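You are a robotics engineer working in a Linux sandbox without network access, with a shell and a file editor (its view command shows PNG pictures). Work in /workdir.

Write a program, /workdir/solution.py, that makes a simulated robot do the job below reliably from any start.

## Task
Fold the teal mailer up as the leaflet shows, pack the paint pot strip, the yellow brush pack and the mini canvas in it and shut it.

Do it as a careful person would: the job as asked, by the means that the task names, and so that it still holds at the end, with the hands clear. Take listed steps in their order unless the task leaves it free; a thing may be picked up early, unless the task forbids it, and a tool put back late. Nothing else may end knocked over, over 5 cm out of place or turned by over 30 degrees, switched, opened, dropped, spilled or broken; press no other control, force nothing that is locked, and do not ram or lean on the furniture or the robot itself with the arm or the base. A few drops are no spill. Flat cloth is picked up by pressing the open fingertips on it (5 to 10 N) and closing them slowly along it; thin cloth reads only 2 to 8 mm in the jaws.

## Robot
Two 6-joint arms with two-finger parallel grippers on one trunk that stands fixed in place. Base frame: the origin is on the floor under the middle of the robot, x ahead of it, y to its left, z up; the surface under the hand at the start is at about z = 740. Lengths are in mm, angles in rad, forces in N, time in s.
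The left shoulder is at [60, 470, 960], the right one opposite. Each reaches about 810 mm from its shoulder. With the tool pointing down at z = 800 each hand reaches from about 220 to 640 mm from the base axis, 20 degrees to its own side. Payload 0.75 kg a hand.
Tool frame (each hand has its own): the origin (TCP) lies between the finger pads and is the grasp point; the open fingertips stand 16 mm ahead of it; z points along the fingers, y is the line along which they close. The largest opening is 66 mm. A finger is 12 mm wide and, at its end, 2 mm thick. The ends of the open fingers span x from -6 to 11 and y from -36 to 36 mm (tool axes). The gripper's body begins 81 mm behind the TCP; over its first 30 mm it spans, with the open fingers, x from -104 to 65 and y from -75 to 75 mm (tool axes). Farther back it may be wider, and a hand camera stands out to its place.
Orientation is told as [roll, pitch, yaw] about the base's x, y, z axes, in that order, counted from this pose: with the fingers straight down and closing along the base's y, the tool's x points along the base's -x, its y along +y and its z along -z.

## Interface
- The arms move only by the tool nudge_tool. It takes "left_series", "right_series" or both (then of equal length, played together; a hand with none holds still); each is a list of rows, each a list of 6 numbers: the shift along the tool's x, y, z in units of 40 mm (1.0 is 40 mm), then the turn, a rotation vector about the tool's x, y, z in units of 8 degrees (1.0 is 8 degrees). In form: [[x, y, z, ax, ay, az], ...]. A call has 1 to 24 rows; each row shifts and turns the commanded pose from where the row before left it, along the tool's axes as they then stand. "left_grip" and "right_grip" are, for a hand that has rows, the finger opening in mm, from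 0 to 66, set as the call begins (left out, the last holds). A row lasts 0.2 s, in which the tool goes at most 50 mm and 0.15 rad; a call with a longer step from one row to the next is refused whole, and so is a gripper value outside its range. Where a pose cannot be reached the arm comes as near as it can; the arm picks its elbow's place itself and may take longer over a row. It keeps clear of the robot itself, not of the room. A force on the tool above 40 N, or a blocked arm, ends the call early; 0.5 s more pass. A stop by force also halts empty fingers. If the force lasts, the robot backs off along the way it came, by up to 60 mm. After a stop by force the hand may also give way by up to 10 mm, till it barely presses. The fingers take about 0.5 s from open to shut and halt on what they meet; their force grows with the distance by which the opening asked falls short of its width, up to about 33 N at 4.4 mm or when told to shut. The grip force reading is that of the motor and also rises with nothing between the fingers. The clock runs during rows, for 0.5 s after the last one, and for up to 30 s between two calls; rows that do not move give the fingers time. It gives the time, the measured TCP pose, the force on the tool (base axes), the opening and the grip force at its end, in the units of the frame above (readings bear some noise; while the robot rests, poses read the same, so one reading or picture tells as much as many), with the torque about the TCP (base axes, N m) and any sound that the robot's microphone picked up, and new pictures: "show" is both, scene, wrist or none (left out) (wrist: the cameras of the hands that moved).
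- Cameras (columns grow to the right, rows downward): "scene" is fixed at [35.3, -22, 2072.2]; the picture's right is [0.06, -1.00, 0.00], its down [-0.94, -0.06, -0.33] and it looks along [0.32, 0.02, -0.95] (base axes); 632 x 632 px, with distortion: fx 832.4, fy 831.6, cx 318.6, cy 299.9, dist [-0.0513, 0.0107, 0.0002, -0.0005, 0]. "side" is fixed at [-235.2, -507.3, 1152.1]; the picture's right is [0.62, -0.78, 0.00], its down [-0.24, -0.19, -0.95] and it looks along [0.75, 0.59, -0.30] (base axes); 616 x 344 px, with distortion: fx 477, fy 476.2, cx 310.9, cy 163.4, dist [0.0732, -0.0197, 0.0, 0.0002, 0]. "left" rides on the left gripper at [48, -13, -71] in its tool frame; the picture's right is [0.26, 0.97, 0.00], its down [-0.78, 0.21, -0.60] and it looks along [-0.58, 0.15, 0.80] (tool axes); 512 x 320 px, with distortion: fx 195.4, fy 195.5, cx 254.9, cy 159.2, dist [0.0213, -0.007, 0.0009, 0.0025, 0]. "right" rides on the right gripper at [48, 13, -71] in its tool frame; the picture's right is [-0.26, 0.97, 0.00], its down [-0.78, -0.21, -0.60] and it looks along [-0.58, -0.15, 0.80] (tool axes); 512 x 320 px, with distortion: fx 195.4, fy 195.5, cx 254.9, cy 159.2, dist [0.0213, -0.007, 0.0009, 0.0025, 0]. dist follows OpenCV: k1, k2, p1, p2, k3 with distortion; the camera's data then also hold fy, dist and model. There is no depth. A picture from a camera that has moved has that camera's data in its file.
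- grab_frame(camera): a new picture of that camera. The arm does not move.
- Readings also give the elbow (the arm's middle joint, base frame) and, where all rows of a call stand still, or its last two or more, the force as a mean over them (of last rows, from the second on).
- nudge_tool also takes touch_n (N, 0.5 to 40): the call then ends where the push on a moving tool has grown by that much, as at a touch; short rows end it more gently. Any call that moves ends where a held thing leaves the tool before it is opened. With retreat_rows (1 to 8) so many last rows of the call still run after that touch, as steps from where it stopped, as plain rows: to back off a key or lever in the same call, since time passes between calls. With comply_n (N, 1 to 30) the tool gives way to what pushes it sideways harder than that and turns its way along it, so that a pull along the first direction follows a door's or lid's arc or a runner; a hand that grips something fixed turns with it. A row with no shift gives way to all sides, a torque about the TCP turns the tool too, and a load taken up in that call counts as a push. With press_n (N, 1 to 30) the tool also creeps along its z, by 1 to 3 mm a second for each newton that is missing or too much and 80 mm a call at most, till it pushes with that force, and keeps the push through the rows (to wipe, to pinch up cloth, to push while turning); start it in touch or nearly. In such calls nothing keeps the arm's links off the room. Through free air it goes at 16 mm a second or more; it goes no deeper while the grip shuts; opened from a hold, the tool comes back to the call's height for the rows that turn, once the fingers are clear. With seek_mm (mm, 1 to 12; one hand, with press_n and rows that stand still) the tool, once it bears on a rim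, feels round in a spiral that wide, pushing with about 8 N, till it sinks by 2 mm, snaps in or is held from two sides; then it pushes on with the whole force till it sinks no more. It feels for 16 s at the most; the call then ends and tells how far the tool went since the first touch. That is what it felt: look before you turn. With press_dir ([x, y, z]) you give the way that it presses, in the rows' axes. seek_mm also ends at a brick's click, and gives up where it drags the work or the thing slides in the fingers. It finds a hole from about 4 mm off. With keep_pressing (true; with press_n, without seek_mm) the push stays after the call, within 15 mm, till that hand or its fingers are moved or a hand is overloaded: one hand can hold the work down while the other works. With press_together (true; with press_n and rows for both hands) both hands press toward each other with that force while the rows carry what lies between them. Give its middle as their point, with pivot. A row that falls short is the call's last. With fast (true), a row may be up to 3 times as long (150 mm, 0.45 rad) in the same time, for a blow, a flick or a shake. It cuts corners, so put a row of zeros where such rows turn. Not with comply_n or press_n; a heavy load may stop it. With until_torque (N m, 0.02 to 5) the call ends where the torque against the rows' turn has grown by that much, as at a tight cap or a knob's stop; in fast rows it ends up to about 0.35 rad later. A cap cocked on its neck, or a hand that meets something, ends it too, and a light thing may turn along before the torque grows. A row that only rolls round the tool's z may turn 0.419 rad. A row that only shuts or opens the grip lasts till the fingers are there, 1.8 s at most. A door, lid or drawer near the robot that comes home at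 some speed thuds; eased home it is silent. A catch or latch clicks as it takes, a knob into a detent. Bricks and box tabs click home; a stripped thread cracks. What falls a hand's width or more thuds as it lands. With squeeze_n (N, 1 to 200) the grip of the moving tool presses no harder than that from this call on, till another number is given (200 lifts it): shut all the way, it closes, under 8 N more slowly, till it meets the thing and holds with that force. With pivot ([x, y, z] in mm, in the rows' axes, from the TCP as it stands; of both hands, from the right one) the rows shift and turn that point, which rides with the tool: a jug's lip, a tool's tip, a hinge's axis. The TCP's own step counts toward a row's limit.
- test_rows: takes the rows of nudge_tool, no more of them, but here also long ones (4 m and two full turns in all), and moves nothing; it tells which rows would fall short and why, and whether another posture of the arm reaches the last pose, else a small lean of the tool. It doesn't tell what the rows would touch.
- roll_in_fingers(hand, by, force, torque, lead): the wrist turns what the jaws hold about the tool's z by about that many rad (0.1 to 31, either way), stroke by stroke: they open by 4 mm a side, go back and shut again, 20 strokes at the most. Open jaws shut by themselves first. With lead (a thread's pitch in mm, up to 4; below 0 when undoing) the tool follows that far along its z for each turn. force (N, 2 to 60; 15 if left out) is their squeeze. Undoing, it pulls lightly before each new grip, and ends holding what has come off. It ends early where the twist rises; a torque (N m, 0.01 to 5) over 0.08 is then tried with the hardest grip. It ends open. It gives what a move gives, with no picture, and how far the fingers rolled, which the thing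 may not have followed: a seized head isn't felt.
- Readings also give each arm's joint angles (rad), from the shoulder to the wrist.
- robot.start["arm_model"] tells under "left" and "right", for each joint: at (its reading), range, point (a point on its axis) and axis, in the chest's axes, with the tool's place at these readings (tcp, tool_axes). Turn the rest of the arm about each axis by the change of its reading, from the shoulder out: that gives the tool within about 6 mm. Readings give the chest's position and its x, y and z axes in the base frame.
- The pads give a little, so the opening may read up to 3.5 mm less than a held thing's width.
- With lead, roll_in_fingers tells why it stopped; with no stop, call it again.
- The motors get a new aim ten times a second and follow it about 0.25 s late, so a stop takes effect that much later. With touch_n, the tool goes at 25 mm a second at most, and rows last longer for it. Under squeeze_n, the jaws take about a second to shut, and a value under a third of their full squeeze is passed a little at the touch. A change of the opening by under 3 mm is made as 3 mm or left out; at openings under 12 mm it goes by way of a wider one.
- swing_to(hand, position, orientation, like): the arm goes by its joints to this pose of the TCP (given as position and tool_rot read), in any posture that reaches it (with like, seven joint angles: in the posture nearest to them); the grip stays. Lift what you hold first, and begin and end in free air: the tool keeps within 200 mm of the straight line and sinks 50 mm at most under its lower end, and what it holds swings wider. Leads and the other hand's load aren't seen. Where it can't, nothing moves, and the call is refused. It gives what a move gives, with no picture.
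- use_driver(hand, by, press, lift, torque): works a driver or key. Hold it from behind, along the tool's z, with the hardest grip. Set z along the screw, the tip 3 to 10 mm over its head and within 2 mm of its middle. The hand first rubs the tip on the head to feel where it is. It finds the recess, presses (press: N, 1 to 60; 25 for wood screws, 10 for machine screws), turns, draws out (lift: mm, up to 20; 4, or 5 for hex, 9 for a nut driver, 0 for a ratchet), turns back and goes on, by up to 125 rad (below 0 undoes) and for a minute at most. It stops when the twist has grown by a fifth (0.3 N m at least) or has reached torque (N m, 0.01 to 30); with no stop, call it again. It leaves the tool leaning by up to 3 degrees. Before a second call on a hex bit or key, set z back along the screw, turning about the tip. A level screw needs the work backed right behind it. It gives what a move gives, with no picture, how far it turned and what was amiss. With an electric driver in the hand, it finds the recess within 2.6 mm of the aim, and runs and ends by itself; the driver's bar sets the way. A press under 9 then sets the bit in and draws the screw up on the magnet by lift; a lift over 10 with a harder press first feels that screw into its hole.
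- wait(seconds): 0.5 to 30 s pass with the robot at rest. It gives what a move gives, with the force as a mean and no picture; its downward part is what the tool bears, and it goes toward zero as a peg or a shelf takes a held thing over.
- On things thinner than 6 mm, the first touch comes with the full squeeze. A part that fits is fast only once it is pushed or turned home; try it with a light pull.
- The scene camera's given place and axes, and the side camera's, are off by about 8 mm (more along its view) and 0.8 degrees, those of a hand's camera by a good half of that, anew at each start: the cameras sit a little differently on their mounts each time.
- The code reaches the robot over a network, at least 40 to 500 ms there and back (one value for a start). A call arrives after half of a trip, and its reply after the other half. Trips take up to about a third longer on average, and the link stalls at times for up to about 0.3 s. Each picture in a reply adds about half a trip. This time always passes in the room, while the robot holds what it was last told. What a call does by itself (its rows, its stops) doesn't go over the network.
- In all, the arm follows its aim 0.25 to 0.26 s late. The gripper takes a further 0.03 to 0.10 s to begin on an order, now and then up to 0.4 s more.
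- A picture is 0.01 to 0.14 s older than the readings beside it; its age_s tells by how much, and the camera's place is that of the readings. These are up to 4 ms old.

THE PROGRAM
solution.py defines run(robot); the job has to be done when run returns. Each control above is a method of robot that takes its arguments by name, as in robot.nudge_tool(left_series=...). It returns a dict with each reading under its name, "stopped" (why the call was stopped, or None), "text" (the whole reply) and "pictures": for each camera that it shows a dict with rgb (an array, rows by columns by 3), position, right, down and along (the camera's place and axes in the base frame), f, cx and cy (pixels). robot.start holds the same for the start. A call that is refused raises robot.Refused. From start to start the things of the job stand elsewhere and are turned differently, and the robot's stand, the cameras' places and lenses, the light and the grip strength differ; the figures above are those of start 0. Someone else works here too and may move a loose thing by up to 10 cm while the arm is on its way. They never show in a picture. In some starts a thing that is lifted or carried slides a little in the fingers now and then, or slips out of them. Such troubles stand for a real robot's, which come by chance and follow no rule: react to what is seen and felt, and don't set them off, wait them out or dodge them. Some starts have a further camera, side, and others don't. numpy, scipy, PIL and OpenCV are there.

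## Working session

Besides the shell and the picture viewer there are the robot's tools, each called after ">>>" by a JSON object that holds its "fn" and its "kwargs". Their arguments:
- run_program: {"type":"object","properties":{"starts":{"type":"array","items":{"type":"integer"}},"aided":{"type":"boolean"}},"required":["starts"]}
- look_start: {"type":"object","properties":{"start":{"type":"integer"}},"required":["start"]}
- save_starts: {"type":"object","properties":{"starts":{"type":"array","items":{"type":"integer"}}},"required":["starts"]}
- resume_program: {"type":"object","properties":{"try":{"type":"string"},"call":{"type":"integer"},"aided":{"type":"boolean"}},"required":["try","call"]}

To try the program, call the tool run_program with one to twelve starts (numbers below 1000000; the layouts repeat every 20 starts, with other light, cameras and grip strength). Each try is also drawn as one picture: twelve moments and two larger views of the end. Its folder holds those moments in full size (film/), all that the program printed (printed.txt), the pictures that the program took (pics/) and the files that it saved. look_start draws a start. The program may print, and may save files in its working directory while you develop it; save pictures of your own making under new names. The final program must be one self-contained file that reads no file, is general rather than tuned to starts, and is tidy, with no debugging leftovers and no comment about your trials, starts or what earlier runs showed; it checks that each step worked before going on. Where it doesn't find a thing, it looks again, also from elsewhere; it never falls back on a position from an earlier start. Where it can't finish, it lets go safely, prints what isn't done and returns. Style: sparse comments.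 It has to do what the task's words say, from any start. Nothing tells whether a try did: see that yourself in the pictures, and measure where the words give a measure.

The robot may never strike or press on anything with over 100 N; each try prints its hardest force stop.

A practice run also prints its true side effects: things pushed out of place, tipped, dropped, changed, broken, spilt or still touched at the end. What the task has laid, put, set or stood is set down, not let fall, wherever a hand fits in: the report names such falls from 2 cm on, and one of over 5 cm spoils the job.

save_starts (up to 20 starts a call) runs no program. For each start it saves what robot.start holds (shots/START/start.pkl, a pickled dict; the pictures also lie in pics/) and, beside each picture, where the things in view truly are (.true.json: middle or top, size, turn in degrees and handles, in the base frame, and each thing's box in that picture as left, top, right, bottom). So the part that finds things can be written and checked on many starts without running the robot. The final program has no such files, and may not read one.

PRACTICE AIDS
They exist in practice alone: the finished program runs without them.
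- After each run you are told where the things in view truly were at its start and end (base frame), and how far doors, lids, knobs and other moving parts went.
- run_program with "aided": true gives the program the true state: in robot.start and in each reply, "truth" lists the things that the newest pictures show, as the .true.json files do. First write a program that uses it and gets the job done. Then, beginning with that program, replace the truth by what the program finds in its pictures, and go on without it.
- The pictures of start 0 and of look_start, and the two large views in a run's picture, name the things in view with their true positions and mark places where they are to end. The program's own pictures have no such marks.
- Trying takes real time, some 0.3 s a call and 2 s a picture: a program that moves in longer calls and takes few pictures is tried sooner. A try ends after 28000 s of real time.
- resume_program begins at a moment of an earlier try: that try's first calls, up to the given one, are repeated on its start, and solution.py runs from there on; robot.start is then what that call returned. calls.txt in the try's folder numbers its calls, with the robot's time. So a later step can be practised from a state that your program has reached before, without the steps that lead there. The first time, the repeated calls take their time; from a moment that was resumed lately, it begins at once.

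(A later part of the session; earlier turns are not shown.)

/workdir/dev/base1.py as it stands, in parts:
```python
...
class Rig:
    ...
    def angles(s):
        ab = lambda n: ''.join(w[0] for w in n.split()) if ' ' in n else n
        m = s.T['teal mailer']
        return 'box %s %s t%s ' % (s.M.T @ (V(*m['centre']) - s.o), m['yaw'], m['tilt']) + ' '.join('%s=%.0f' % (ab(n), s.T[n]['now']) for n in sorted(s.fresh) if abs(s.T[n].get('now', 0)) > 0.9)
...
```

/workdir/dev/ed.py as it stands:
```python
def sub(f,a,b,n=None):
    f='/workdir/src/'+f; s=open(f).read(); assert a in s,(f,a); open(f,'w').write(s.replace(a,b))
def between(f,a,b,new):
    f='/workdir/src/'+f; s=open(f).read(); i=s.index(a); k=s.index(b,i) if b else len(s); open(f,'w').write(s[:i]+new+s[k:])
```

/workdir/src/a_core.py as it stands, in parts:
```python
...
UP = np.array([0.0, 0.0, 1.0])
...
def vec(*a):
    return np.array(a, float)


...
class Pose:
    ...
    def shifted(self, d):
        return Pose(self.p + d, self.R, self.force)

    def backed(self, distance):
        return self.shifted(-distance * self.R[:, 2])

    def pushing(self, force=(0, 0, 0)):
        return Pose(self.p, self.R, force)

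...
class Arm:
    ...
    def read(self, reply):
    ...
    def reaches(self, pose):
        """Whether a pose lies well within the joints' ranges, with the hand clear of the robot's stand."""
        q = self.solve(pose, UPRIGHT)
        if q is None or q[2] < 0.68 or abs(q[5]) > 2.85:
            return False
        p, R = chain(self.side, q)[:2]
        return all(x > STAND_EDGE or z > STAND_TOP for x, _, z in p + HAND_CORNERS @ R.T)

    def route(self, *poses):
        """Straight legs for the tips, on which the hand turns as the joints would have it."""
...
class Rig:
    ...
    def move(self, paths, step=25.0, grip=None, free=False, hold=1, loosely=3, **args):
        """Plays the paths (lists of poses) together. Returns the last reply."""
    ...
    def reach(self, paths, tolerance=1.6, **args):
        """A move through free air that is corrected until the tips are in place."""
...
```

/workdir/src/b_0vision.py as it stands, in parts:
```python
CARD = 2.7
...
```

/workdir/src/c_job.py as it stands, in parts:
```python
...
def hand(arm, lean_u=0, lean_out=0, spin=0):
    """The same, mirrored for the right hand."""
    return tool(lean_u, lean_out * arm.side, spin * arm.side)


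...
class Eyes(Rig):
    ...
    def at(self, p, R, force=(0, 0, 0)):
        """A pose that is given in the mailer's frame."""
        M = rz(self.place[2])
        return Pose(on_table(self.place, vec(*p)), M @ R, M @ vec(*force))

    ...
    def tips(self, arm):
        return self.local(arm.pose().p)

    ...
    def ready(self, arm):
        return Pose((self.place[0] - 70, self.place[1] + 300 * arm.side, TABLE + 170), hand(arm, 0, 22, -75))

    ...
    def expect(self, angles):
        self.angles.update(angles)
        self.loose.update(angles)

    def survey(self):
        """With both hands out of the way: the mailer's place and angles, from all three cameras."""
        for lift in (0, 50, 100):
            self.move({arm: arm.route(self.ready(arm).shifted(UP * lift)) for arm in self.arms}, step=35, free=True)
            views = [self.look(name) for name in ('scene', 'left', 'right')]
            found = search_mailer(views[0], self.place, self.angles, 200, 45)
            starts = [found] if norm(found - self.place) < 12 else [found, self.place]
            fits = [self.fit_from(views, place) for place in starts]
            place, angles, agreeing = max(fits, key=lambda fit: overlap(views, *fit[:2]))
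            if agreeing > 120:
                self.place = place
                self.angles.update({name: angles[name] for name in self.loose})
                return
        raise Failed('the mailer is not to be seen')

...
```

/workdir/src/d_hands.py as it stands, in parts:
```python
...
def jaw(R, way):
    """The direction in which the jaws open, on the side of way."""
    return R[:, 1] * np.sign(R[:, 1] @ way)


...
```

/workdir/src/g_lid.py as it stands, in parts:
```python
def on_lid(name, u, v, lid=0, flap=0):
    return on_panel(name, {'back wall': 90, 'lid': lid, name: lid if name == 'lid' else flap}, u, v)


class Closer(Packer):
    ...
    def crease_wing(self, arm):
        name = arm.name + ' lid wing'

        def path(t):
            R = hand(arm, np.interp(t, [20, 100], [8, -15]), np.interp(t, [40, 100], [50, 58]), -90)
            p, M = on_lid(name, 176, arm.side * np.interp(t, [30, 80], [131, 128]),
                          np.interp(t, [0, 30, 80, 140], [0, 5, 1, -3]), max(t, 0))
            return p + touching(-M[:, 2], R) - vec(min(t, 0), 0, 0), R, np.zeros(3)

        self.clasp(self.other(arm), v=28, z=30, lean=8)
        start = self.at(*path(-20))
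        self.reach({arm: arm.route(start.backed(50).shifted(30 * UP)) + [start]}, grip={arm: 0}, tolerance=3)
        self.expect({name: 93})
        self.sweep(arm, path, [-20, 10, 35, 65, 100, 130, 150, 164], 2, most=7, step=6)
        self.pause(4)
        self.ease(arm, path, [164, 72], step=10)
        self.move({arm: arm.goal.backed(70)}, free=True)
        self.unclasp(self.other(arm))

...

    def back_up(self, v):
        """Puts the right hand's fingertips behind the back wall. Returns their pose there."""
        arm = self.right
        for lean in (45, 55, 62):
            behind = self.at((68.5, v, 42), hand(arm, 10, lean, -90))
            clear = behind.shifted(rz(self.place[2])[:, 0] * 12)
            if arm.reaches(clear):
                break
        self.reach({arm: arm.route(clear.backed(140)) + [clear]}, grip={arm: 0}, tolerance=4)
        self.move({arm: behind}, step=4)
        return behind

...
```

View /workdir/tmp/v.png

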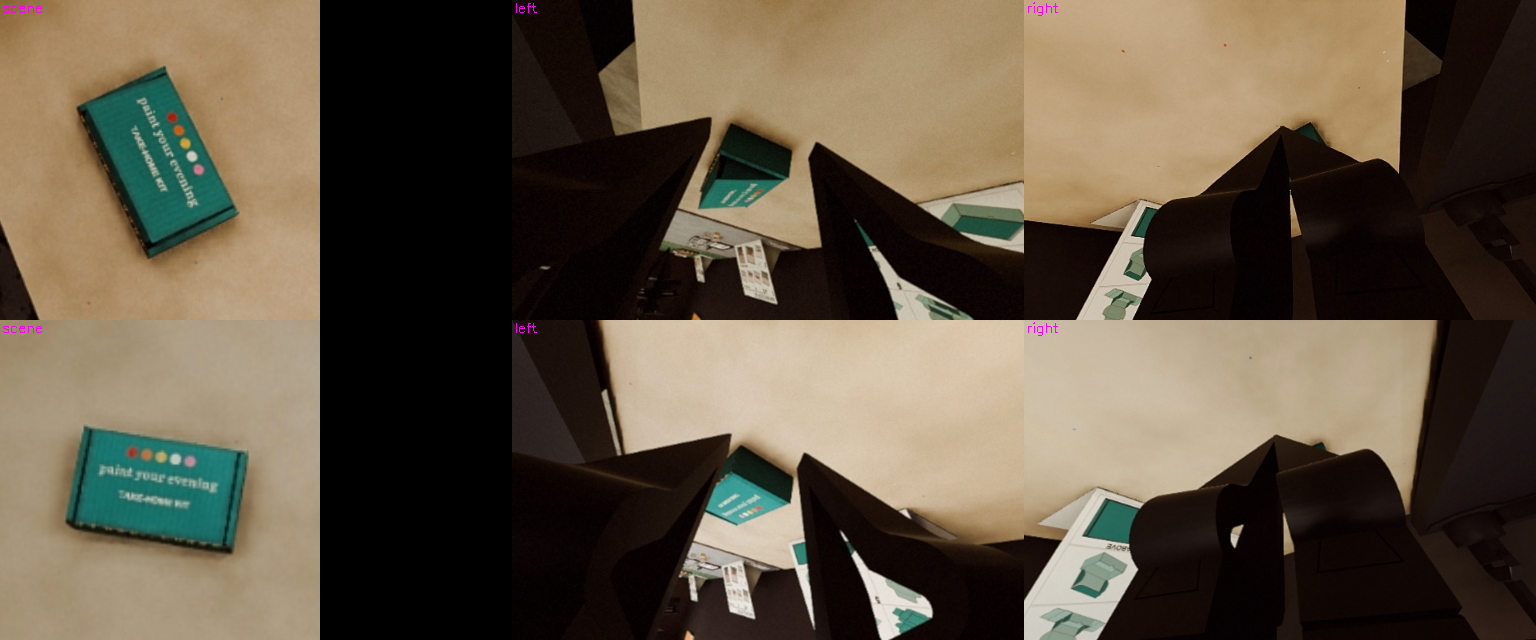

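```bash
cd /workdir; cat > tmp/p.py <<'EOF'
exec(open('/workdir/dev/ed.py').read())
between('g_lid.py','    def back_up(self, v):',None,'''    def tuck_in(self, v):
        """The left jaws take the lid's edge in their crook: one finger bends the flap in, the other leads the lid down.
        The right hand backs the tray."""
        left, right = self.arms
        R = hand(left, -38, 0, -90)
        half = 18 * jaw(R, UP)

        def crook(lid, inward):
            p, M = on_lid('lid', 240.2 - inward, v, lid)
            return p - M[:, 2] * CARD / 2 - half + 2 * M[:, 0] * (half @ M[:, 0])

        for lean in (45, 55, 62):
            behind = partial(self.at, R=hand(right, 10, lean, -90))
            if right.reaches(behind((84, v, 42))):
                break
        clear = behind((84, v, 42))
        self.move({left: left.route(self.at((-90, 150, 190), hand(left, -30, 5, -90)))}, grip={left: 36}, free=True)
        self.reach({right: right.route(clear.backed(140)) + [clear]}, grip={right: 0}, tolerance=4)
        self.move({right: behind((72, v, 42))}, step=4)
        p = crook(43, -24)
        self.reach({left: left.route(self.at(p + vec(-15, 0, 25), R)) + [self.at(p, R)]}, tolerance=3)
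        extra, shift = np.zeros(3), np.zeros(3)
        for lid, inward, push, down in ((55, -3, 3, 1), (57, 9, 5, 1), (58, 15, 5.5, 1), (62, 16, 5.5, 2),
                                        (68, 15, 4.5, 3), (75, 10, 2.5, 4)):
            p, force = crook(lid, inward), vec(push, 0, -down) + extra
            self.move({left: self.at(p + shift, R, force), right: behind((72, v, 42), force=(-0.45 * force[0], 0, 0))},
                      step=5)
            shift[0] = self.tips(right)[0] - 72
            extra = np.clip(extra + (p + shift - self.tips(left)) * (0.16, 0.1, 0.2), -3, 3)
        self.move({right: [clear, clear.backed(140)]}, step=15)

    def shut_lid(self):
        arm, v = self.left, -25

        def on_top(lid, lean, opening, force):
            p, M = on_lid('lid', 208, v, lid)
            R = hand(arm, lean, np.interp(lean, [-25, 7], [4, 16]), -90)
            return self.at(p - M[:, 2] * CARD / 2 - opening / 2 * jaw(R, vec(1, 0, 0)), R, -force * UP)

        if self.angles['lid'] < 63:
            self.tuck_in(v)
            self.move({arm: on_top(76, -25, 36, 3)}, step=4, hold=0)
        else:
            self.reach({arm: arm.route(on_top(58, -10, 48, 0).shifted(30 * UP))}, grip={arm: 48})
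        self.expect({'lid': 89, 'tuck flap': 89})
        self.move({arm: [on_top(78, -10, 48, 3), on_top(81, 7, 48, 3), on_top(90, 7, 48, 6)]}, grip={arm: 48}, step=4)
        self.move({arm: on_top(90, 7, 48, 14)}, hold=18)
        self.move({arm: [on_top(88, 7, 48, 0), arm.goal.pushing().shifted(70 * UP)]}, step=8)
''')
sub('c_job.py',"""            self.move({arm: arm.route(self.ready(arm).shifted(UP * lift)) for arm in self.arms}, step=35, free=True)
""","""            self.move({arm: arm.route(self.ready(arm).shifted(UP * lift)) for arm in self.arms}, step=35, free=True)
            self.move({arm: arm.goal for arm in self.arms}, grip=dict.fromkeys(self.arms, 66))
""")
sub('c_job.py',"hand(arm, 0, 22, -75))","hand(arm, 0, 30, -75))")
EOF
python3 tmp/p.py; dev/mk - 062_start5:619,062_start2:570,062_start19:652 "MAX_TRIES=1"; python3 dev/dry.py "range(3)" c | tail -25; cat dev/dry.py | head -60
```

```text
  382 shut_lid 1586 tuck_in 1575 L.f+1/tuck flap -10 
  384 attempt 32 shut_lid 1591 L.cam/tuck flap -0 
  385 attempt 32 shut_lid 1592 L.cam/tuck flap -0 
  386 attempt 32 shut_lid 1593 L.cam/tuck flap 1 
done 1 387 [] {'pps': array([455., 450.,   0.]), 'ybp': array([ 500., -450.,    0.]), 'mc': array([ 320., -450.,    0.])}
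  200 seat_wall 30 seat_wall 1289 L.d405/left lid wing 7 
  202 seat_wall 30 seat_wall 1290 L.d405/left lid wing 7 
  203 seat_wall 30 seat_wall 1292 L.d405/left lid wing 5 
  204 seat_wall 30 seat_wall 1293 L.d405/left lid wing 6 
  205 seat_wall 30 seat_wall 1297 L.d405/left lid wing 7 
  206 seat_wall 30 seat_wall 1298 L.d405/left lid wing 7 
  207 seat_wall 30 seat_wall 1300 L.d405/left lid wing 7 
  208 seat_wall 30 seat_wall 1301 L.d405/left lid wing 7 
  231 seat_wall 30 seat_wall 1292 R.d405/right lid wing 8 
  232 seat_wall 30 seat_wall 1293 R.d405/right lid wing 8 
  282 pack 1470 set_down 1433 R.rail/lid 8 
  283 pack 1470 set_down 1434 R.rail/lid 8 
  301 attempt 32 crease_tuck_flap 1503 L.f-1/tuck flap -3 
  310 crease_wing 1516 clasp 971 R.rail/tuck flap 6 
  365 shut_lid 1586 tuck_in 1571 L.f-1/tuck flap -4 L.f+1/lid -4 
  371 shut_lid 1586 tuck_in 1575 L.f+1/tuck flap -10 
  373 attempt 32 shut_lid 1591 L.cam/tuck flap -0 
  374 attempt 32 shut_lid 1592 L.cam/tuck flap -0 
  375 attempt 32 shut_lid 1593 L.cam/tuck flap 1 
done 2 376 [] {'pps': array([494., 516., -46.]), 'ybp': array([ 500., -450.,    0.]), 'mc': array([ 320., -450.,    0.])}
import sys, json
exec(open('/workdir/solution.py').read()); exec(open('/workdir/dev/hand.py').read())
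class Rb:
    class Refused(Exception): pass
class Dry(Job):
    """Kinematic dry run: prints the tightest clearances and wrist angles of each move."""
    def __init__(s,start,check):
        rb=Rb(); rb.start=pickle.load(open(f'/workdir/shots/{start}/start.pkl','rb')); super().__init__(rb)
        T={}
        for cam in ('scene','left','right'):
            t=json.load(open(f'/workdir/shots/{start}/pics/000_{cam}.true.json')); T.update({e['name']:e for e in (t if isinstance(t,list) else t.get('things',t))})
        m=T['teal mailer']; s.p0=vec(*m['centre'][:2],(m['yaw']+270)%360-180); s.true={n:vec(*T[n]['centre'][:2],T[n]['yaw']) for n in SIZES}
        s.trace={a:[] for a in s.arms}; s.n=0; s.check=check; s.last=None; s.seen=dict(s.angles)
        for a in s.arms:
            def rt(pose,near,a=a,f=a.row_to):
                q,row=f(pose,near); s.trace[a].append((pose,q)); return q,row
            a.row_to=rt
    def calibrate(s):
        s.place=s.p0
        for a in s.arms: s.swing(a,s.parked(a))
    def swing(s,a,pose): a.q=a.solve(pose); a.restart(a.q); a.lost=False
    def survey(s):
        s.seen=dict(s.angles); s.move({a:a.route(s.ready(a)) for a in s.arms},step=35,free=True)
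    def glance(s): pass
    def locate(s,n): return s.true[n]
    def spot(s,a,n,p,*k,**kk): s.true[n]=p; return p
    def slid(s,*a): return np.zeros(3)
    def check_held(s,*a): pass
    def pinch(s,a,w): a.width=2
    def seat_wall(s,a): super().seat_wall(a); return True
    def attempt(s,what,action):
        try: action(); s.survey()
        except Failed as e: print('  FAIL',what,e,[(f.name,f.lineno) for f in traceback.extract_tb(e.__traceback__)][1:]); raise
    def call(s,name,**k):
        s.n+=1
        if name=='nudge_tool':
            st=[f for f in traceback.extract_stack() if f.name not in('call','move','reach')]; line=st[-1]
            worst={};msg=''
            for a in s.arms: a.width=k.get(a.name+'_grip',a.width)
            N=max(map(len,s.trace.values()))
            for i in sorted(set(range(N-1,-1,-2))) if s.check else []:
                for n,d in clearances({a:s.trace[a][i][0] if s.trace[a] else a.goal for a in s.arms},{a:a.width for a in s.arms},s.place,s.seen if line.name not in('sweep','bear_down') else None).items():
                    if n[2]=='f' and (d>-2.5 or line.name in('seat_wall','shut_lid') or n.endswith('table') and d>-4): continue
                    worst[n]=min(d,worst.get(n,1e9))
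            for a in s.arms:
                if s.trace[a]:
                    Q=np.degrees([a.q]+[q for p,q in s.trace[a]]); a.q=s.trace[a][-1][1]
                    if np.abs(Q[:,4]).min()<12 or np.abs(np.diff(Q,axis=0)).max()>16 or Q[:,2].min()<32 or np.abs(Q[:,[3,5]]).max()>165: msg+=' %s J5min %.0f jump %.0f elbow %.0f J46 %.0f'%(a.name,np.abs(Q[:,4]).min(),np.abs(np.diff(Q,axis=0)).max(),Q[:,2].min(),np.abs(Q[:,[3,5]]).max())
                s.trace[a]=[]
            bad=sorted((d,n) for n,d in worst.items() if d<8)[:2]
            if (bad or msg) and s.last!=(st[-2].lineno,line.lineno): print(' ',s.n,st[-2].name,st[-2].lineno,line.name,line.lineno,' '.join('%s %.0f'%(n,d) for d,n in bad),msg); s.last=st[-2].lineno,line.lineno
        return {'stopped':None,'text':'','pictures':{}}
for st in eval(sys.argv[1]):
    j=Dry(st,len(sys.argv)>2)
    try: j.work(); print('done',st,j.n,[d for d in j.done[:0]],{ab(n):np.round(p) for n,p in j.items.items()})
    except Failed as e: print('failed',st,e)
```

>>> {"fn": "resume_program", "kwargs": {"try": "062_start5", "call": 619, "aided": true}}

```text
start 5: the program ran to its end; ended at 1290 s after 21 calls; force stops 0; side effects: none; picture: runs/067_start5/film.png
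truly, at the start (base frame, mm): teal mailer middle [328.0, 46.0, 741.0], turned -78.0 degrees; paint pot strip middle [654.0, 282.0, 749.0], turned -146.0 degrees; teal mailer inside top [332.0, 47.0, 743.0], turned -78.0 degrees; yellow brush pack middle [612.0, -151.0, 748.0], turned -59.0 degrees; mini canvas middle [430.0, -272.0, 748.0], turned -96.0 degrees; teal mailer left back ear middle [389.0, 190.0, 741.0], turned to 0.0 degrees (shut 90.0, open 0.0); teal mailer left outer wall middle [300.0, 176.0, 741.0], turned to 0.0 degrees (shut 90.0, open 0.0); teal mailer left wall top middle [293.0, 208.0, 741.0], turned to 0.0 degrees (shut 90.0, open 0.0); teal mailer left lid wing middle [481.0, 197.0, 741.0], turned to 0.0 degrees (shut 90.0, open 0.0); teal mailer back wall middle [417.0, 66.0, 741.0], turned to -0.0 degrees (shut 90.0, open 0.0); teal mailer left inner wall middle [286.0, 240.0, 741.0], turned to 0.0 degrees (shut 90.0, open 0.0); teal mailer lid middle [505.0, 85.0, 741.0], turned to -0.0 degrees (shut 90.0, open 0.0); teal mailer left front ear middle [213.0, 151.0, 741.0], turned to -0.0 degrees (shut 90.0, open 0.0); teal mailer front wall middle [240.0, 27.0, 741.0], turned to 0.0 degrees (shut 90.0, open 0.0); teal mailer tuck flap middle [588.0, 104.0, 741.0], turned to -0.0 degrees (shut 90.0, open 0.0); teal mailer right back ear middle [443.0, -59.0, 741.0], turned to 0.0 degrees (shut 90.0, open 0.0)
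truly, at the end (base frame, mm): teal mailer middle [434.0, 13.0, 741.0], turned -89.0 degrees; yellow brush pack middle [421.0, 9.0, 751.0], turned -90.0 degrees; mini canvas middle [435.0, 9.0, 769.0], turned -89.0 degrees; teal mailer left wall top middle [433.0, 114.0, 801.0], turned to 81.4 degrees (shut 90.0, open 0.0); teal mailer right wall top middle [436.0, -87.0, 801.0], turned to 82.6 degrees (shut 90.0, open 0.0); teal mailer left outer wall middle [433.0, 117.0, 771.0], turned to 89.6 degrees (shut 90.0, open 0.0); teal mailer left inner wall middle [433.0, 110.0, 772.0], turned to 97.8 degrees (shut 90.0, open 0.0); teal mailer right outer wall middle [436.0, -90.0, 771.0], turned to 89.6 degrees (shut 90.0, open 0.0); teal mailer right inner wall middle [436.0, -83.0, 772.0], turned to 96.6 degrees (shut 90.0, open 0.0); teal mailer right lid wing middle [435.0, -79.0, 776.0], turned to 89.0 degrees (shut 90.0, open 0.0); teal mailer lid middle [434.0, 13.0, 798.0], turned to 90.9 degrees (shut 90.0, open 0.0); teal mailer front wall middle [372.0, 13.0, 771.0], turned to 89.1 degrees (shut 90.0, open 0.0); teal mailer tuck flap middle [375.0, 13.0, 770.0], turned to 88.7 degrees (shut 90.0, open 0.0); teal mailer back wall middle [495.0, 14.0, 771.0], turned to 91.3 degrees (shut 90.0, open 0.0)
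truly, parts that move: teal mailer left back ear turns from 90 (shut) to 0 (open) degrees: 0 at the start, 0 to 0 on the way, 0 at the end; teal mailer left outer wall turns from 90 (shut) to 0 (open) degrees: 0 at the start, 0 to 89.6 on the way, 89.6 at the end; teal mailer left wall top turns from 90 (shut) to 0 (open) degrees: 0 at the start, 0 to 81.4 on the way, 81.4 at the end; teal mailer left lid wing turns from 90 (shut) to 0 (open) degrees: 0 at the start, 0 to 0 on the way, 0 at the end; teal mailer back wall turns from 90 (shut) to 0 (open) degrees: -0 at the start, -0 to 91.3 on the way, 91.3 at the end; teal mailer left inner wall turns from 90 (shut) to 0 (open) degrees: 0 at the start, 0 to 97.9 on the way, 97.8 at the end; teal mailer lid turns from 90 (shut) to 0 (open) degrees: -0 at the start, -0 to 90.9 on the way, 90.9 at the end; teal mailer left front ear turns from 90 (shut) to 0 (open) degrees: -0 at the start, -0 to -0 on the way, -0 at the end
640 shutting lid [431  14   1] err[1 0 0] lid=91/89 tf=89/87
640 FINISHED
```

>>> {"fn": "resume_program", "kwargs": {"try": "062_start2", "call": 570, "aided": true}}

```text
start 2: the program ran to its end; ended at 1283 s after 21 calls; force stops 0; side effects: none; picture: runs/068_start2/film.png
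truly, at the start (base frame, mm): teal mailer middle [328.0, 112.0, 741.0], turned -57.0 degrees; paint pot strip middle [494.0, 516.0, 749.0], turned -46.0 degrees; teal mailer inside top [331.0, 114.0, 743.0], turned -57.0 degrees; yellow brush pack middle [499.0, -297.0, 748.0], turned -10.0 degrees; mini canvas middle [484.0, -188.0, 748.0], turned -170.0 degrees; teal mailer right front ear middle [323.0, -44.0, 741.0], turned to -0.0 degrees (shut 90.0, open 0.0); teal mailer right inner wall middle [437.0, -54.0, 741.0], turned to 0.0 degrees (shut 90.0, open 0.0); teal mailer right wall top middle [419.0, -27.0, 741.0], turned to 0.0 degrees (shut 90.0, open 0.0); teal mailer right outer wall middle [401.0, 1.0, 741.0], turned to 0.0 degrees (shut 90.0, open 0.0); teal mailer left outer wall middle [255.0, 223.0, 741.0], turned to 0.0 degrees (shut 90.0, open 0.0); teal mailer back wall middle [404.0, 162.0, 741.0], turned to -0.0 degrees (shut 90.0, open 0.0); teal mailer front wall middle [252.0, 62.0, 741.0], turned to 0.0 degrees (shut 90.0, open 0.0); teal mailer left back ear middle [333.0, 268.0, 741.0], turned to 0.0 degrees (shut 90.0, open 0.0); teal mailer left wall top middle [237.0, 251.0, 741.0], turned to 0.0 degrees (shut 90.0, open 0.0); teal mailer left front ear middle [183.0, 169.0, 741.0], turned to -0.0 degrees (shut 90.0, open 0.0); teal mailer left inner wall middle [219.0, 278.0, 741.0], turned to 0.0 degrees (shut 90.0, open 0.0)
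truly, at the end (base frame, mm): teal mailer middle [406.0, 9.0, 741.0], turned -94.0 degrees; paint pot strip middle [435.0, 2.0, 752.0], turned -95.0 degrees; teal mailer inside top [410.0, 9.0, 743.0], turned -94.0 degrees; yellow brush pack middle [397.0, 13.0, 751.0], turned -95.0 degrees; mini canvas middle [409.0, 10.0, 769.0], turned -94.0 degrees; teal mailer left wall top middle [414.0, 109.0, 801.0], turned to 80.5 degrees (shut 90.0, open 0.0); teal mailer right wall top middle [399.0, -91.0, 801.0], turned to 81.1 degrees (shut 90.0, open 0.0); teal mailer left outer wall middle [414.0, 112.0, 771.0], turned to 89.6 degrees (shut 90.0, open 0.0); teal mailer right front ear middle [364.0, -88.0, 770.0], turned to 89.5 degrees (shut 90.0, open 0.0); teal mailer right outer wall middle [398.0, -94.0, 771.0], turned to 89.6 degrees (shut 90.0, open 0.0); teal mailer left inner wall middle [414.0, 105.0, 773.0], turned to 98.7 degrees (shut 90.0, open 0.0); teal mailer right inner wall middle [399.0, -87.0, 773.0], turned to 98.2 degrees (shut 90.0, open 0.0); teal mailer left lid wing middle [413.0, 100.0, 776.0], turned to 91.3 degrees (shut 90.0, open 0.0); teal mailer right lid wing middle [399.0, -83.0, 776.0], turned to 90.7 degrees (shut 90.0, open 0.0); teal mailer right back ear middle [432.0, -94.0, 769.0], turned to 89.6 degrees (shut 90.0, open 0.0); teal mailer left back ear middle [447.0, 106.0, 769.0], turned to 89.6 degrees (shut 90.0, open 0.0)
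truly, parts that move: teal mailer right front ear turns from 90 (shut) to 0 (open) degrees: -0 at the start, -69.4 to 139.9 on the way, 89.5 at the end; teal mailer right inner wall turns from 90 (shut) to 0 (open) degrees: 0 at the start, 0 to 108.8 on the way, 98.2 at the end; teal mailer right wall top turns from 90 (shut) to 0 (open) degrees: 0 at the start, -0.2 to 99.7 on the way, 81.1 at the end; teal mailer right outer wall turns from 90 (shut) to 0 (open) degrees: 0 at the start, 0 to 90.4 on the way, 89.6 at the end; teal mailer left outer wall turns from 90 (shut) to 0 (open) degrees: 0 at the start, 0 to 90.4 on the way, 89.6 at the end; teal mailer back wall turns from 90 (shut) to 0 (open) degrees: -0 at the start, -0.1 to 162 on the way, 91.3 at the end; teal mailer front wall turns from 90 (shut) to 0 (open) degrees: 0 at the start, 0 to 159.9 on the way, 89.1 at the end; teal mailer left back ear turns from 90 (shut) to 0 (open) degrees: 0 at the start, -77.2 to 136.6 on the way, 89.6 at the end
591 shutting lid [411   7  -5] err[ 0 -1  1] lid=91/86 tf=89/90
591 FINISHED
```

```bash
cd /workdir; for r in $(ls runs | tail -2); do cut -c1-220 runs/$r/lines.txt | sed 's/attempt.shut_lid//; s/shut_lid.tuck_in//; s/llw=[0-9]* //; s/rlw=[0-9]* //'; done; awk '$1>=546 && $1<=575' runs/062_start5/lines.txt | cut -c1-200
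```

```text
  619 > shutting the lid
  620  L [-89 150 190] e[1 0 0] F[1 0 2] w36.0 | box [1 0 0] t0 z0 lid=50 tf=65
  621  R [ 82 -23  42] e[-2  2  0] F[-5 -3  1] w0.0 | box [1 0 0] t0 z0 lid=50 tf=65
  622  R [ 72 -26  43] e[ 0 -1  1] F[10  5 -2] w0.0 | box [-1  0 -1] t0 z0 lid=50 tf=65
  623  L [-49 -22 151] e[-1  3 -2] F[-1  3  2] w36.0 | box [-1  0 -1] t0 z0 lid=50 tf=65
  624  L [-47 -24 151] e[ 0  1 -1] F[-2  8  0] w36.0 | box [-1  0 -1] t0 z0 lid=50 tf=65
  625  L [-45 -24 113] e[-1  1 -2] F[-4  2  2] w36.4 | R [ 71 -26  43] e[-1 -1  1] F[-4 -2  4] w0.0 | box [-1  1 -1] t0 z0 lid=58 tf=86
  626  L [-40 -29 105] e[-4 -4  1] F[-6  6  3] w36.4 | R [ 73 -25  42] e[1 0 0] F[7 1 4] w0.0 | box [ 0  1 -1] t0 z0 lid=59 tf=103
  627  L [-31 -28 101] e[-1 -3  2] F[-6  6  2] w34.7 | R [ 73 -25  42] e[1 0 0] F[ 3 -1  4] w0.0 | box [ 0  1 -1] t0 z0 lid=56 tf=120
  628  L [-31 -25  91] e[-1  0 -2] F[-5  2  3] w35.0 | R [ 73 -25  42] e[1 0 0] F[6 2 4] w0.0 | box [ 1  2 -2] t0 z0 lid=62 tf=122
  629  L [-31 -25  83] e[0 0 0] F[-3 -2  5] w35.4 | R [ 72 -25  43] e[0 0 1] F[-4 -2  5] w0.0 | box [ 1  2 -3] t0 z0 lid=66 tf=124
  630  L [-33 -23  72] e[ 4  2 -2] F[-1 -2  3] w35.7 | R [ 74 -25  44] e[2 0 2] F[ 8  4 -3] w0.0 | box [ 4  4 -3] t0 z0 lid=74 tf=120
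  631  R [ 105 -124  139] e[-1  0 -1] F[ 4  2 -2] w0.0 | box [ 4  4 -3] t0 z0 lid=76 tf=119
  632  L [-37 -24  73] e[ 2  1 -2] F[-1  2 -2] w35.7 | box [ 5  4 -2] t0 z0 lid=76 tf=106
  633  L [-49 -23  63] e[ 1  1 -2] F[ 3 -1 12] w47.3 | box [ 4  3 -2] t0 z0 lid=91 tf=89
  634  L [-49 -23  63] e[ 1  1 -2] F[ 0  2 17] w47.3 | box [ 4  3 -2] t0 z0 lid=91 tf=89
  635  L [-50 -24 135] e[0 0 0] F[ 1  0 -3] w47.6 | box [ 4  3 -2] t0 z0 lid=91 tf=89
  636 attempt/survey L [-55 300 172] e[ 0 -3  2] F[ 4 -1 -1] w47.6 | R [ -85 -296  172] e[0 0 2] F[ 4  1 -1] w0.0 | box [ 4  3 -2] t0 z0 lid=91 tf=89
  637 attempt/survey L [-56 302 169] e[-1 -2 -1] F[-1 -1  1] w65.6 | R [ -85 -297  169] e[ 0 -1 -1] F[0 0 0] w66.0 | box [ 4  3 -2] t0 z0 lid=91 tf=89
640 shutting lid [431  14   1] err[1 0 0] lid=91/89 tf=89/87
640 FINISHED
  570 > shutting the lid
  571  L [-91 150 190] e[-1  0  0] F[0 0 2] w36.1 | box [0 1 1] t0 z0 lid=50 tf=66
  572  R [ 84 -25  43] e[0 0 1] F[-6 -4  2] w0.0 | box [0 1 1] t0 z0 lid=50 rlw=91
  573  R [ 75 -26  40] e[ 3 -1 -2] F[ 7  3 -2] w0.0 | box [-1  1  0] t0 z0 lid=50 rlw=91
  574  L [-48 -20 146] e[ 0  5 -7] F[-3  7  0] w36.1 | box [-1  1  0] t0 z0 lid=50 tf=66
  575  L [-48 -25 151] e[ 0  0 -2] F[-1  5  1] w36.1 | box [-1  1  0] t0 z0 lid=50 tf=66
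  576  L [-45 -25 117] e[-1  0  2] F[-2 -1  3] w36.1 | R [ 73 -26  40] e[ 1 -1 -2] F[7 2 2] w0.0 | box [-2  1  0] t0 z0 lid=56 tf=84
  577  L [-38 -29 106] e[-3 -4  2] F[-5  6  3] w36.5 | R [ 73 -26  40] e[ 1 -1 -2] F[2 1 4] w0.0 | box [-2  1 -1] t0 z0 lid=57 tf=106
  578  L [-30 -28 100] e[ 0 -3  1] F[-6  5  2] w37.2 | R [ 73 -26  40] e[ 1 -1 -2] F[5 0 2] w0.0 | box [-2  1 -1] t0 z0 lid=57 tf=119
  579  L [-31 -25  89] e[-1  0 -3] F[-4  1  2] w37.2 | R [ 72 -27  40] e[ 0 -2 -2] F[8 2 3] w0.0 | box [ 0  2 -2] t0 z0 lid=63 tf=120
  580  L [-31 -24  81] e[ 2  1 -2] F[-3 -1  4] w35.7 | R [ 73 -27  39] e[ 1 -2 -3] F[5 1 2] w0.0 | box [ 2  3 -4] t0 z0 lid=68 tf=123
  581  L [-34 -22  71] e[ 3  3 -2] F[ 0 -2  4] w35.7 | R [ 74 -27  41] e[ 2 -2 -1] F[ 1  1 -2] w0.0 | box [ 2  4 -4] t0 z0 lid=75 tf=119
  582  R [ 106 -126  136] e[ 0 -2 -3] F[ 7  2 -2] w0.0 | box [ 2  4 -4] t0 z0 lid=75 tf=119
  583  L [-38 -23  75] e[ 2  2 -1] F[1 0 0] w36.1 | box [ 2  3 -3] t0 z0 lid=75 tf=110
  584  L [-49 -22  63] e[ 1  2 -2] F[-2  3  8] w48.3 | box [-1  3 -3] t0 z0 lid=91 tf=89
  585  L [-49 -22  62] e[ 1  2 -2] F[ 1 -1 15] w47.9 | box [-1  3 -3] t0 z0 lid=91 tf=89
  586  L [-51 -26 134] e[-1 -1  0] F[ 0  1 -3] w47.9 | box [-1  3 -3] t0 z0 lid=91 tf=89
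  587 attempt/survey L [-76 298 171] e[-2 -1  1] F[ 4 -2  0] w47.9 | R [ -66 -305  170] e[ 0 -4  0] F[ 3  0 -1] w0.0 | box [-1  3 -3] t0 z0 rlw=91
  588 attempt/survey L [-76 299 170] e[-1  0  0] F[-4  0 -1] w66.1 | R [ -65 -303  170] e[ 0 -2  0] F[ 2  0 -1] w65.7 | box [-1  3 -3] t0 z0 rlw=91
591 shutting lid [411   7  -5] err[ 0 -1  1] lid=91/86 tf=89/90
591 FINISHED
548 left wing of lid [429   6   2] err[1 2 0] tf=65/13 llw=92/85
  548 > the right wing of the lid
  549 crease_wing/clasp L [-83 196 131] e[ 1 -1  1] F[-2  2  0] w43.5 | box [1 2 0] t0 z0 llw=92 tf=65
  550 crease_wing/clasp L [-60  35  81] e[1 0 1] F[-4  5  0] w43.5 | box [1 2 0] t0 z0 llw=92 tf=65
  551 crease_wing/clasp L [-60  27  31] e[ 1 -1  1] F[-4  5  1] w43.5 | box [1 2 0] t0 z0 llw=92
  552 crease_wing/clasp L [-60  26  32] e[ 1 -2  2] F[ 3 -5 -2] w43.5 | box [1 2 0] t0 z0 llw=92
  553 crease_wing/clasp L [-62  28  30] e[-1  0  0] F[ 4 -6 -2] w43.5 | box [1 2 0] t0 z0 llw=92
  554 clasp/pinch L [-62  28  30] e[-1  0  0] F[ 4 -6  0] w2.0 | box [1 2 0] t0 z1 llw=92
  555 crease_wing/clasp L [-62  28  29] e[0 0 0] F[ 4 -2 16] w2.0 | box [0 2 0] t0 z1 llw=92
  556 attempt/crease_wing R [  81 -130  117] e[-4  1  1] F[-5 -3  1] w0.0 | box [0 2 0] t0 z1 
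  557 attempt/crease_wing R [  84 -130  115] e[-1  1  0] F[-7 -2  1] w0.0 | box [0 2 0] t0 z1 
  558 crease_wing/sweep L [-63  28  29] e[0 0 0] F[ 0 -2  7] w2.0 | R [  55 -130  115] e[-1  1 -1] F[ 8  2 -2] w0.0 | box [0 2 0] t0 z1 rlw=7
  559 crease_wing/sweep L [-63  28  29] e[-1  0  0] F[-1  2  6] w2.0 | R [  42 -130  116] e[ 3 -4  1] F[ 8  1 -2] w0.0 | box [0 2 0] t1 z2 rlw=13
  560 crease_wing/sweep L [-63  28  29] e[-1  0  0] F[1 1 9] w2.0 | R [  34 -117  116] e[ 6 -5  1] F[ 8 -1 -1] w0.0 | box [0 2 0] t2 z3 rlw=29
  561 crease_wing/sweep L [-63  28  29] e[-1  0  0] F[ 1  2 10] w2.0 | R [  38 -101  119] e[ 12 -11   3] F[ 5 -6  3] w0.0 | box [0 2 0] t3 z3 rlw=41
  562 crease_wing/sweep L [-63  29  29] e[0 1 0] F[ 2  2 11] w2.0 | R [ 50 -86 122] e[ 16 -14   5] F[ -3 -10   2] w0.0 | box [1 6 2] t3 z3 lid=9 rlw=46
  563 crease_wing/sweep L [-61  30  29] e[1 2 0] F[ 3  2 20] w2.4 | R [ 64 -80 120] e[ 21 -18   4] F[ -5 -10   1] w0.0 | box [3 7 3] t1 z1 lid=6 rlw=52
  564 crease_wing/sweep L [-60  30  29] e[2 2 0] F[ 2  0 20] w2.4 | R [ 71 -77 120] e[ 20 -19   4] F[-6 -9  4] w0.0 | box [4 8 4] t0 z0 rlw=54
  566 ease/sweep L [-66  28  29] e[-4  0 -1] F[-4  4 19] w2.0 | R [  32 -110  116] e[ 6 -2  1] F[-3 -3  2] w0.0 | box [-5 -1 -2] t1 z1 rlw=34
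  567 attempt/crease_wing R [  20 -165  155] e[0 0 0] F[ 5  2 -2] w0.0 | box [-5 -1 -2] t0 z0 llw=92 rlw=29
  568 crease_wing/unclasp L [-63  28  30] e[-1 -1  0] F[-1  1 -1] w2.0 | box [-1  2  0] t1 z1 llw=92 rlw=29
  569 crease_wing/unclasp L [-63  27  31] e[-1 -1  1] F[-1  1 -2] w29.9 | box [0 2 0] t0 z0 llw=92 rlw=29
  570 crease_wing/unclasp L [-100  131  106] e[0 1 1] F[ 3 -4 -1] w29.9 | box [0 2 0] t0 z0 llw=92 rlw=29
  571 attempt/survey L [-74 235 144] e[ 1 -1 -1] F[ 3 -2 -2] w29.9 | R [ -81 -298  172] e[ 0 -1  2] F[ 4  0 -1] w0.0 | box [0 2 0] t0 z0 llw=92 rlw=29 tf=64
  572 attempt/survey L [-59 302 170] e[0 0 0] F[ 4 -2  0] w29.9 | R [ -81 -298  172] e[-1  0  2] F[4 2 0] w0.0 | box [0 2 0] t0 z0 llw=92 rlw=29
575 right wing of lid [426   7   2] err[2 2 0] lid=3/0 rlw=29/29
  575 > the right wing of the lid
```

```bash
cd /workdir; for r in 062_start2 062_start5 062_start19; do echo $r; grep -E "crease_wing/sweep|wing of lid" runs/$r/lines.txt | sed 's/crease_wing.sweep//; s/w[0-9]*\.[0-9] //g' | cut -c1-170; done
```

```text
062_start2
  507  L [ 54 130 115] e[-3 -1 -1] F[ 7 -2 -2] | R [-62 -28  28] e[0 0 0] F[-3 -1  6] | box [-3  1  0] t0 z0 llw=14
  508  L [ 40 129 115] e[1 2 0] F[ 6 -2  0] | R [-63 -29  28] e[0 0 0] F[3 5 8] | box [-4  1  0] t0 z1 llw=25
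  509  L [ 30 117 114] e[ 2  4 -1] F[6 0 0] | R [-63 -29  28] e[-1 -1  0] F[-3 -4  4] | box [-4  0  0] t0 z1 llw=49
  510  L [ 23  89 115] e[-3 -1 -1] F[1 3 1] | R [-63 -29  28] e[ 0 -1  0] F[-1 -3  5] | box [-4  0  0] t0 z0 llw=98
  511  L [ 32  71 118] e[-2 -1  1] F[-5  5  1] | R [-63 -29  28] e[ 0 -1 -1] F[ 2 -1 16] | box [-4  0  0] t0 z0 llw=126
  512  L [ 43  65 117] e[0 2 0] F[-6  3  1] | R [-63 -29  28] e[ 0 -1 -1] F[ 0 -4 18] | box [-4  0  0] t0 z0 llw=142 lid=-4 tf=66
  513  L [ 52  60 117] e[1 2 0] F[-7  2  1] | R [-63 -29  28] e[ 0 -1 -1] F[ 2  0 18] | box [-4  0  0] t0 z0 llw=156 lid=-5 tf=66
524 left wing of lid [413   5   0] err[0 1 0] tf=66/-2 llw=91/85
  531  L [-62  27  30] e[0 0 0] F[-2  2  6] | R [  55 -131  113] e[-1  0 -3] F[ 8  1 -2] | box [-1 -1  0] t0 z1 rlw=7
  532  L [-62  27  30] e[-1  0  0] F[2 0 8] | R [  43 -131  113] e[ 5 -5 -2] F[ 7 -2 -2] | box [-1 -1  0] t1 z1 rlw=14
  533  L [-62  27  30] e[-1  0  0] F[-1  2  6] | R [  32 -117  113] e[ 4 -4 -2] F[ 8 -2  0] | box [-1 -1  0] t1 z2 rlw=41
  534  L [-62  27  30] e[-1  0  0] F[-2  5  5] | R [ 17 -80 120] e[-8 10  4] F[ 1 -1  1] | box [-1 -1  0] t0 z0 rlw=109
  535  L [-62  27  30] e[-1  0  0] F[ 1  1 18] | R [ 32 -70 119] e[-1  2  2] F[-5 -4  0] | box [-1 -1  0] t0 z0 rlw=127 tf=66
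  536  L [-62  27  30] e[-1  0  0] F[ 2 -2 17] | R [ 44 -63 120] e[0 0 3] F[-6 -4  2] | box [-1 -1  0] t0 z0 rlw=144 tf=66
  537  L [-62  27  30] e[-1  0  0] F[ 3 -2 19] | R [ 51 -58 119] e[0 0 2] F[-7 -3  2] | box [-1 -1  0] t0 z0 lid=-4 rlw=156 tf=66
548 right wing of lid [413   3  -1] err[0 0 1] rlw=91/88
062_start5
  531  L [ 54 129 114] e[-3 -2 -1] F[ 6 -2 -2] | R [-63 -28  29] e[-1 -1  0] F[-1 -1  8] | box [-2  0  1] t0 z0 llw=13
  532  L [ 40 127 114] e[ 1  0 -1] F[ 6 -1 -2] | R [-63 -28  29] e[-1 -1  0] F[5 5 8] | box [-2  0  1] t0 z1 llw=24
  533  L [ 33 117 113] e[ 5  5 -2] F[6 1 0] | R [-63 -28  29] e[-1 -1  0] F[-1 -3  6] | box [-2  0  1] t1 z1 llw=42
  534  L [ 32  97 116] e[7 7 0] F[2 4 2] | R [-63 -29  29] e[-1 -1  0] F[-3 -7  7] | box [-2 -1  0] t1 z1 llw=79 lid=5
  535  L [ 30  66 122] e[-3 -6  5] F[-4  5  1] | R [-63 -28  29] e[-1 -1  0] F[ 0 -4  8] | box [-2 -1 -1] t0 z0 llw=128 tf=65
  536  L [ 45  61 120] e[ 2 -2  3] F[-5  3  2] | R [-63 -28  29] e[ 0 -1 -1] F[ 2  0 20] | box [-2 -1 -1] t0 z0 llw=145 lid=-4 tf=65
  537  L [ 54  57 119] e[ 2 -1  3] F[-6  2  2] | R [-63 -28  29] e[-1 -1 -1] F[-1 -2 18] | box [-2 -1 -1] t0 z0 llw=158 lid=-5 tf=65
548 left wing of lid [429   6   2] err[1 2 0] tf=65/13 llw=92/85
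  558  L [-63  28  29] e[0 0 0] F[ 0 -2  7] | R [  55 -130  115] e[-1  1 -1] F[ 8  2 -2] | box [0 2 0] t0 z1 rlw=7
  559  L [-63  28  29] e[-1  0  0] F[-1  2  6] | R [  42 -130  116] e[ 3 -4  1] F[ 8  1 -2] | box [0 2 0] t1 z2 rlw=13
  560  L [-63  28  29] e[-1  0  0] F[1 1 9] | R [  34 -117  116] e[ 6 -5  1] F[ 8 -1 -1] | box [0 2 0] t2 z3 rlw=29
  561  L [-63  28  29] e[-1  0  0] F[ 1  2 10] | R [  38 -101  119] e[ 12 -11   3] F[ 5 -6  3] | box [0 2 0] t3 z3 rlw=41
  562  L [-63  29  29] e[0 1 0] F[ 2  2 11] | R [ 50 -86 122] e[ 16 -14   5] F[ -3 -10   2] | box [1 6 2] t3 z3 lid=9 rlw=46
  563  L [-61  30  29] e[1 2 0] F[ 3  2 20] | R [ 64 -80 120] e[ 21 -18   4] F[ -5 -10   1] | box [3 7 3] t1 z1 lid=6 rlw=52
  564  L [-60  30  29] e[2 2 0] F[ 2  0 20] | R [ 71 -77 120] e[ 20 -19   4] F[-6 -9  4] | box [4 8 4] t0 z0 rlw=54
575 right wing of lid [426   7   2] err[2 2 0] lid=3/0 rlw=29/29
  582  L [-61  27  29] e[0 0 0] F[ 0 -1  8] | R [  52 -128  114] e[-4  3 -2] F[ 6  2 -2] | box [1 1 0] t0 z0 rlw=29
  583  L [-62  27  29] e[0 0 0] F[ 1 -3  7] | R [  40 -128  114] e[ 2 -2  0] F[ 7  2 -3] | box [1 2 0] t0 z1 rlw=31
  584  L [-63  28  29] e[-1  1  0] F[0 1 8] | R [  31 -116  113] e[ 3 -3 -1] F[7 1 0] | box [0 2 0] t0 z1 rlw=51
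  585  L [-62  28  29] e[-1  1  0] F[-1  3  8] | R [ 25 -88 117] e[-1  2  1] F[ 2 -2  1] | box [0 3 0] t0 z0 rlw=98
  586  L [-62  28  29] e[-1  1  0] F[ 4 -4 10] | R [ 33 -71 118] e[-1  1  1] F[-5 -4  2] | box [1 3 1] t0 z0 rlw=123
  587  L [-62  28  29] e[-1  1  0] F[ 1  0 18] | R [ 44 -63 116] e[0 0 0] F[-6 -5  1] | box [1 3 1] t0 z0 rlw=140 tf=64
  588  L [-62  28  29] e[-1  1  0] F[ 1  1 18] | R [ 51 -58 116] e[ 0  0 -1] F[-6 -3  1] | box [1 3 1] t0 z0 lid=-4 rlw=152 tf=64
599 right wing of lid [427   8   3] err[1 1 0] lid=-4/0 rlw=88/84
062_start19
  556  L [ 54 129 114] e[-2 -2 -1] F[ 7 -2 -2] | R [-63 -30  29] e[ 0 -1 -1] F[0 1 4] | box [-1 -1  0] t0 z0 llw=14
  557  L [ 41 128 114] e[2 2 0] F[ 7 -1 -3] | R [-63 -30  29] e[ 0 -1 -1] F[-1 -2  3] | box [-1 -1  0] t0 z1 llw=26
  558  L [ 32 117 114] e[ 4  4 -1] F[ 7  1 -3] | R [-63 -30  29] e[ 0 -1 -1] F[-1 -3  4] | box [-1 -1  0] t0 z1 llw=47
  559  L [ 25  89 115] e[-1 -1 -1] F[1 3 2] | R [-64 -30  29] e[ 0 -1 -1] F[-1 -6  3] | box [-1 -2  0] t0 z0 llw=95
  560  L [ 32  70 116] e[-2 -2 -1] F[-5  4  1] | R [-64 -31  29] e[-1 -2  0] F[6 5 9] | box [ 0 -4 -1] t0 z0 llw=122
  561  L [ 46  64 116] e[ 3  2 -1] F[-6  5  1] | R [-64 -31  29] e[-1 -2  0] F[ 1 -3 21] | box [ 0 -4 -1] t0 z0 llw=140 lid=-4
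  562  L [ 54  61 116] e[3 3 0] F[-6  2  1] | R [-64 -31  29] e[-1 -2  0] F[ 2  2 21] | box [ 0 -4 -1] t0 z0 llw=150 lid=-6 tf=65
573 left wing of lid [430   7  -4] err[0 1 0] tf=65/20 llw=88/82
  583  L [-62  28  29] e[0 0 0] F[-2  2  6] | R [  55 -130  114] e[-2  1 -2] F[ 7  2 -2] | box [0 1 0] t0 z1 rlw=7
  584  L [-62  28  30] e[-1  0  0] F[-2  2  9] | R [  40 -130  116] e[ 2 -3  2] F[ 8  1 -2] | box [0 1 0] t2 z3 rlw=14
  585  L [-62  28  30] e[-1  0  0] F[-3  5  9] | R [  35 -119  116] e[ 7 -6  1] F[ 6 -1 -1] | box [0 1 0] t2 z2 rlw=30
  586  L [-62  28  30] e[0 1 0] F[-1  4  8] | R [  40 -102  116] e[ 15 -12   0] F[ 5 -7  3] | box [0 2 0] t2 z2 rlw=43
  587  L [-61  29  29] e[1 2 0] F[ 2  4 18] | R [ 54 -86 122] e[ 21 -13   5] F[ -2 -12   1] | box [3 6 3] t2 z3 lid=9 rlw=48
  588  L [-60  30  29] e[2 3 0] F[ 2  2 19] | R [ 67 -80 120] e[ 23 -17   3] F[ -4 -10   2] | box [3 8 4] t0 z1 lid=6 rlw=53
  589  L [-59  31  29] e[2 3 0] F[ 0  2 19] | R [ 74 -77 120] e[ 22 -18   4] F[ -5 -11   4] | box [4 9 4] t0 z0 rlw=56
600 right wing of lid [426   6  -4] err[2 1 0] lid=3/0 rlw=30/30
  611  L [-61  28  29] e[0 0 0] F[-1  0  5] | R [  51 -128  114] e[-6  3 -2] F[ 6  3 -2] | box [1 1 0] t0 z0 rlw=30
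  612  L [-61  28  29] e[0 0 0] F[ 4 -3 17] | R [  39 -129  113] e[ 0 -2 -1] F[ 5  3 -2] | box [1 1 0] t0 z1 rlw=32
  613  L [-61  28  29] e[0 0 0] F[-2  5 17] | R [  30 -118  112] e[ 2 -5 -2] F[ 6  1 -3] | box [1 1 0] t0 z1 rlw=53
  614  L [-61  28  29] e[0 0 0] F[ 2 -1  8] | R [ 21 -90 113] e[-5  0 -3] F[ 1 -2  1] | box [1 1 0] t0 z0 rlw=96
  615  L [-61  29  29] e[-1  0  0] F[ 5 -3  6] | R [ 32 -68 119] e[-2  5  2] F[-5 -4  1] | box [1 1 0] t0 z0 rlw=129
  616  L [-62  29  29] e[-1  1  0] F[ 2 -1 18] | R [ 44 -60 119] e[1 3 2] F[-6 -4  1] | box [1 2 0] t0 z0 lid=-4 rlw=146 tf=64
  617  L [-62  29  29] e[-1  1  0] F[ 0  1 19] | R [ 51 -55 118] e[0 3 1] F[-6 -4  2] | box [1 2 0] t0 z0 lid=-4 rlw=158 tf=64
628 right wing of lid [427   7  -4] err[1 1 0] lid=-4/0 rlw=92/88
```

```bash
cd /workdir; cat > tmp/p.py <<'EOF'
exec(open('/workdir/dev/ed.py').read())
sub('g_lid.py',"""            p, M = on_lid(name, 176, arm.side * np.interp(t, [30, 80], [131, 128]),
                          np.interp(t, [0, 30, 80, 140], [0, 5, 1, -3]), max(t, 0))""",
"""            give = np.interp(t, [-20, 0, 20, 65, 100, 140], [0, 3, 11, 10, 3, -4])
            p, M = on_lid(name, 176, arm.side * np.interp(t, [20, 65], [132, 128]), give, max(t, 0))""")
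sub('g_lid.py',"[-20, 10, 35, 65, 100, 130, 150, 164], 2, most=7, step=6)","[-20, 10, 30, 50, 70, 100, 130, 150, 164], 3, most=6, step=6)")
sub('g_lid.py',"if right.reaches(behind((84, v, 42))):","if right.reaches(behind((84, v + 14, 42))):")
sub('g_lid.py',"clear = behind((84, v, 42))","clear = behind((84, v + 14, 42))")
sub('g_lid.py',"behind((72, v, 42)","behind((72, v + 14, 42)")
EOF
python3 tmp/p.py; ls runs/062_start5/state*; dev/mk - 062_start5:522,062_start19:573 "MAX_TRIES=2"; grep -n "tuck flap \[" runs/062_start5/lines.txt
```

```text
runs/062_start5/state_110.txt
runs/062_start5/state_135.txt
runs/062_start5/state_177.txt
runs/062_start5/state_188.txt
runs/062_start5/state_214.txt
runs/062_start5/state_245.txt
runs/062_start5/state_282.txt
runs/062_start5/state_316.txt
runs/062_start5/state_348.txt
runs/062_start5/state_381.txt
runs/062_start5/state_39.txt
runs/062_start5/state_413.txt
runs/062_start5/state_443.txt
runs/062_start5/state_477.txt
runs/062_start5/state_499.txt
runs/062_start5/state_524.txt
runs/062_start5/state_548.txt
runs/062_start5/state_575.txt
runs/062_start5/state_59.txt
runs/062_start5/state_599.txt
runs/062_start5/state_619.txt
runs/062_start5/state_643.txt
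runs/062_start5/state_667.txt
runs/062_start5/state_689.txt
runs/062_start5/state_78.txt
runs/062_start5/state_89.txt
464:524 tuck flap [429   7   2] err[-3  0  0] tf=65/65cat: runs/062_start5/state_522.txt: No such file or directory
```

```bash
cd /workdir; dev/mk - 062_start5:524,062_start19:573 "MAX_TRIES=2"; python3 dev/dry.py "range(1)"
```

```text
done 0 389 [] {'pps': array([455., 450.,   0.]), 'ybp': array([ 500., -450.,    0.]), 'mc': array([ 320., -450.,    0.])}
```

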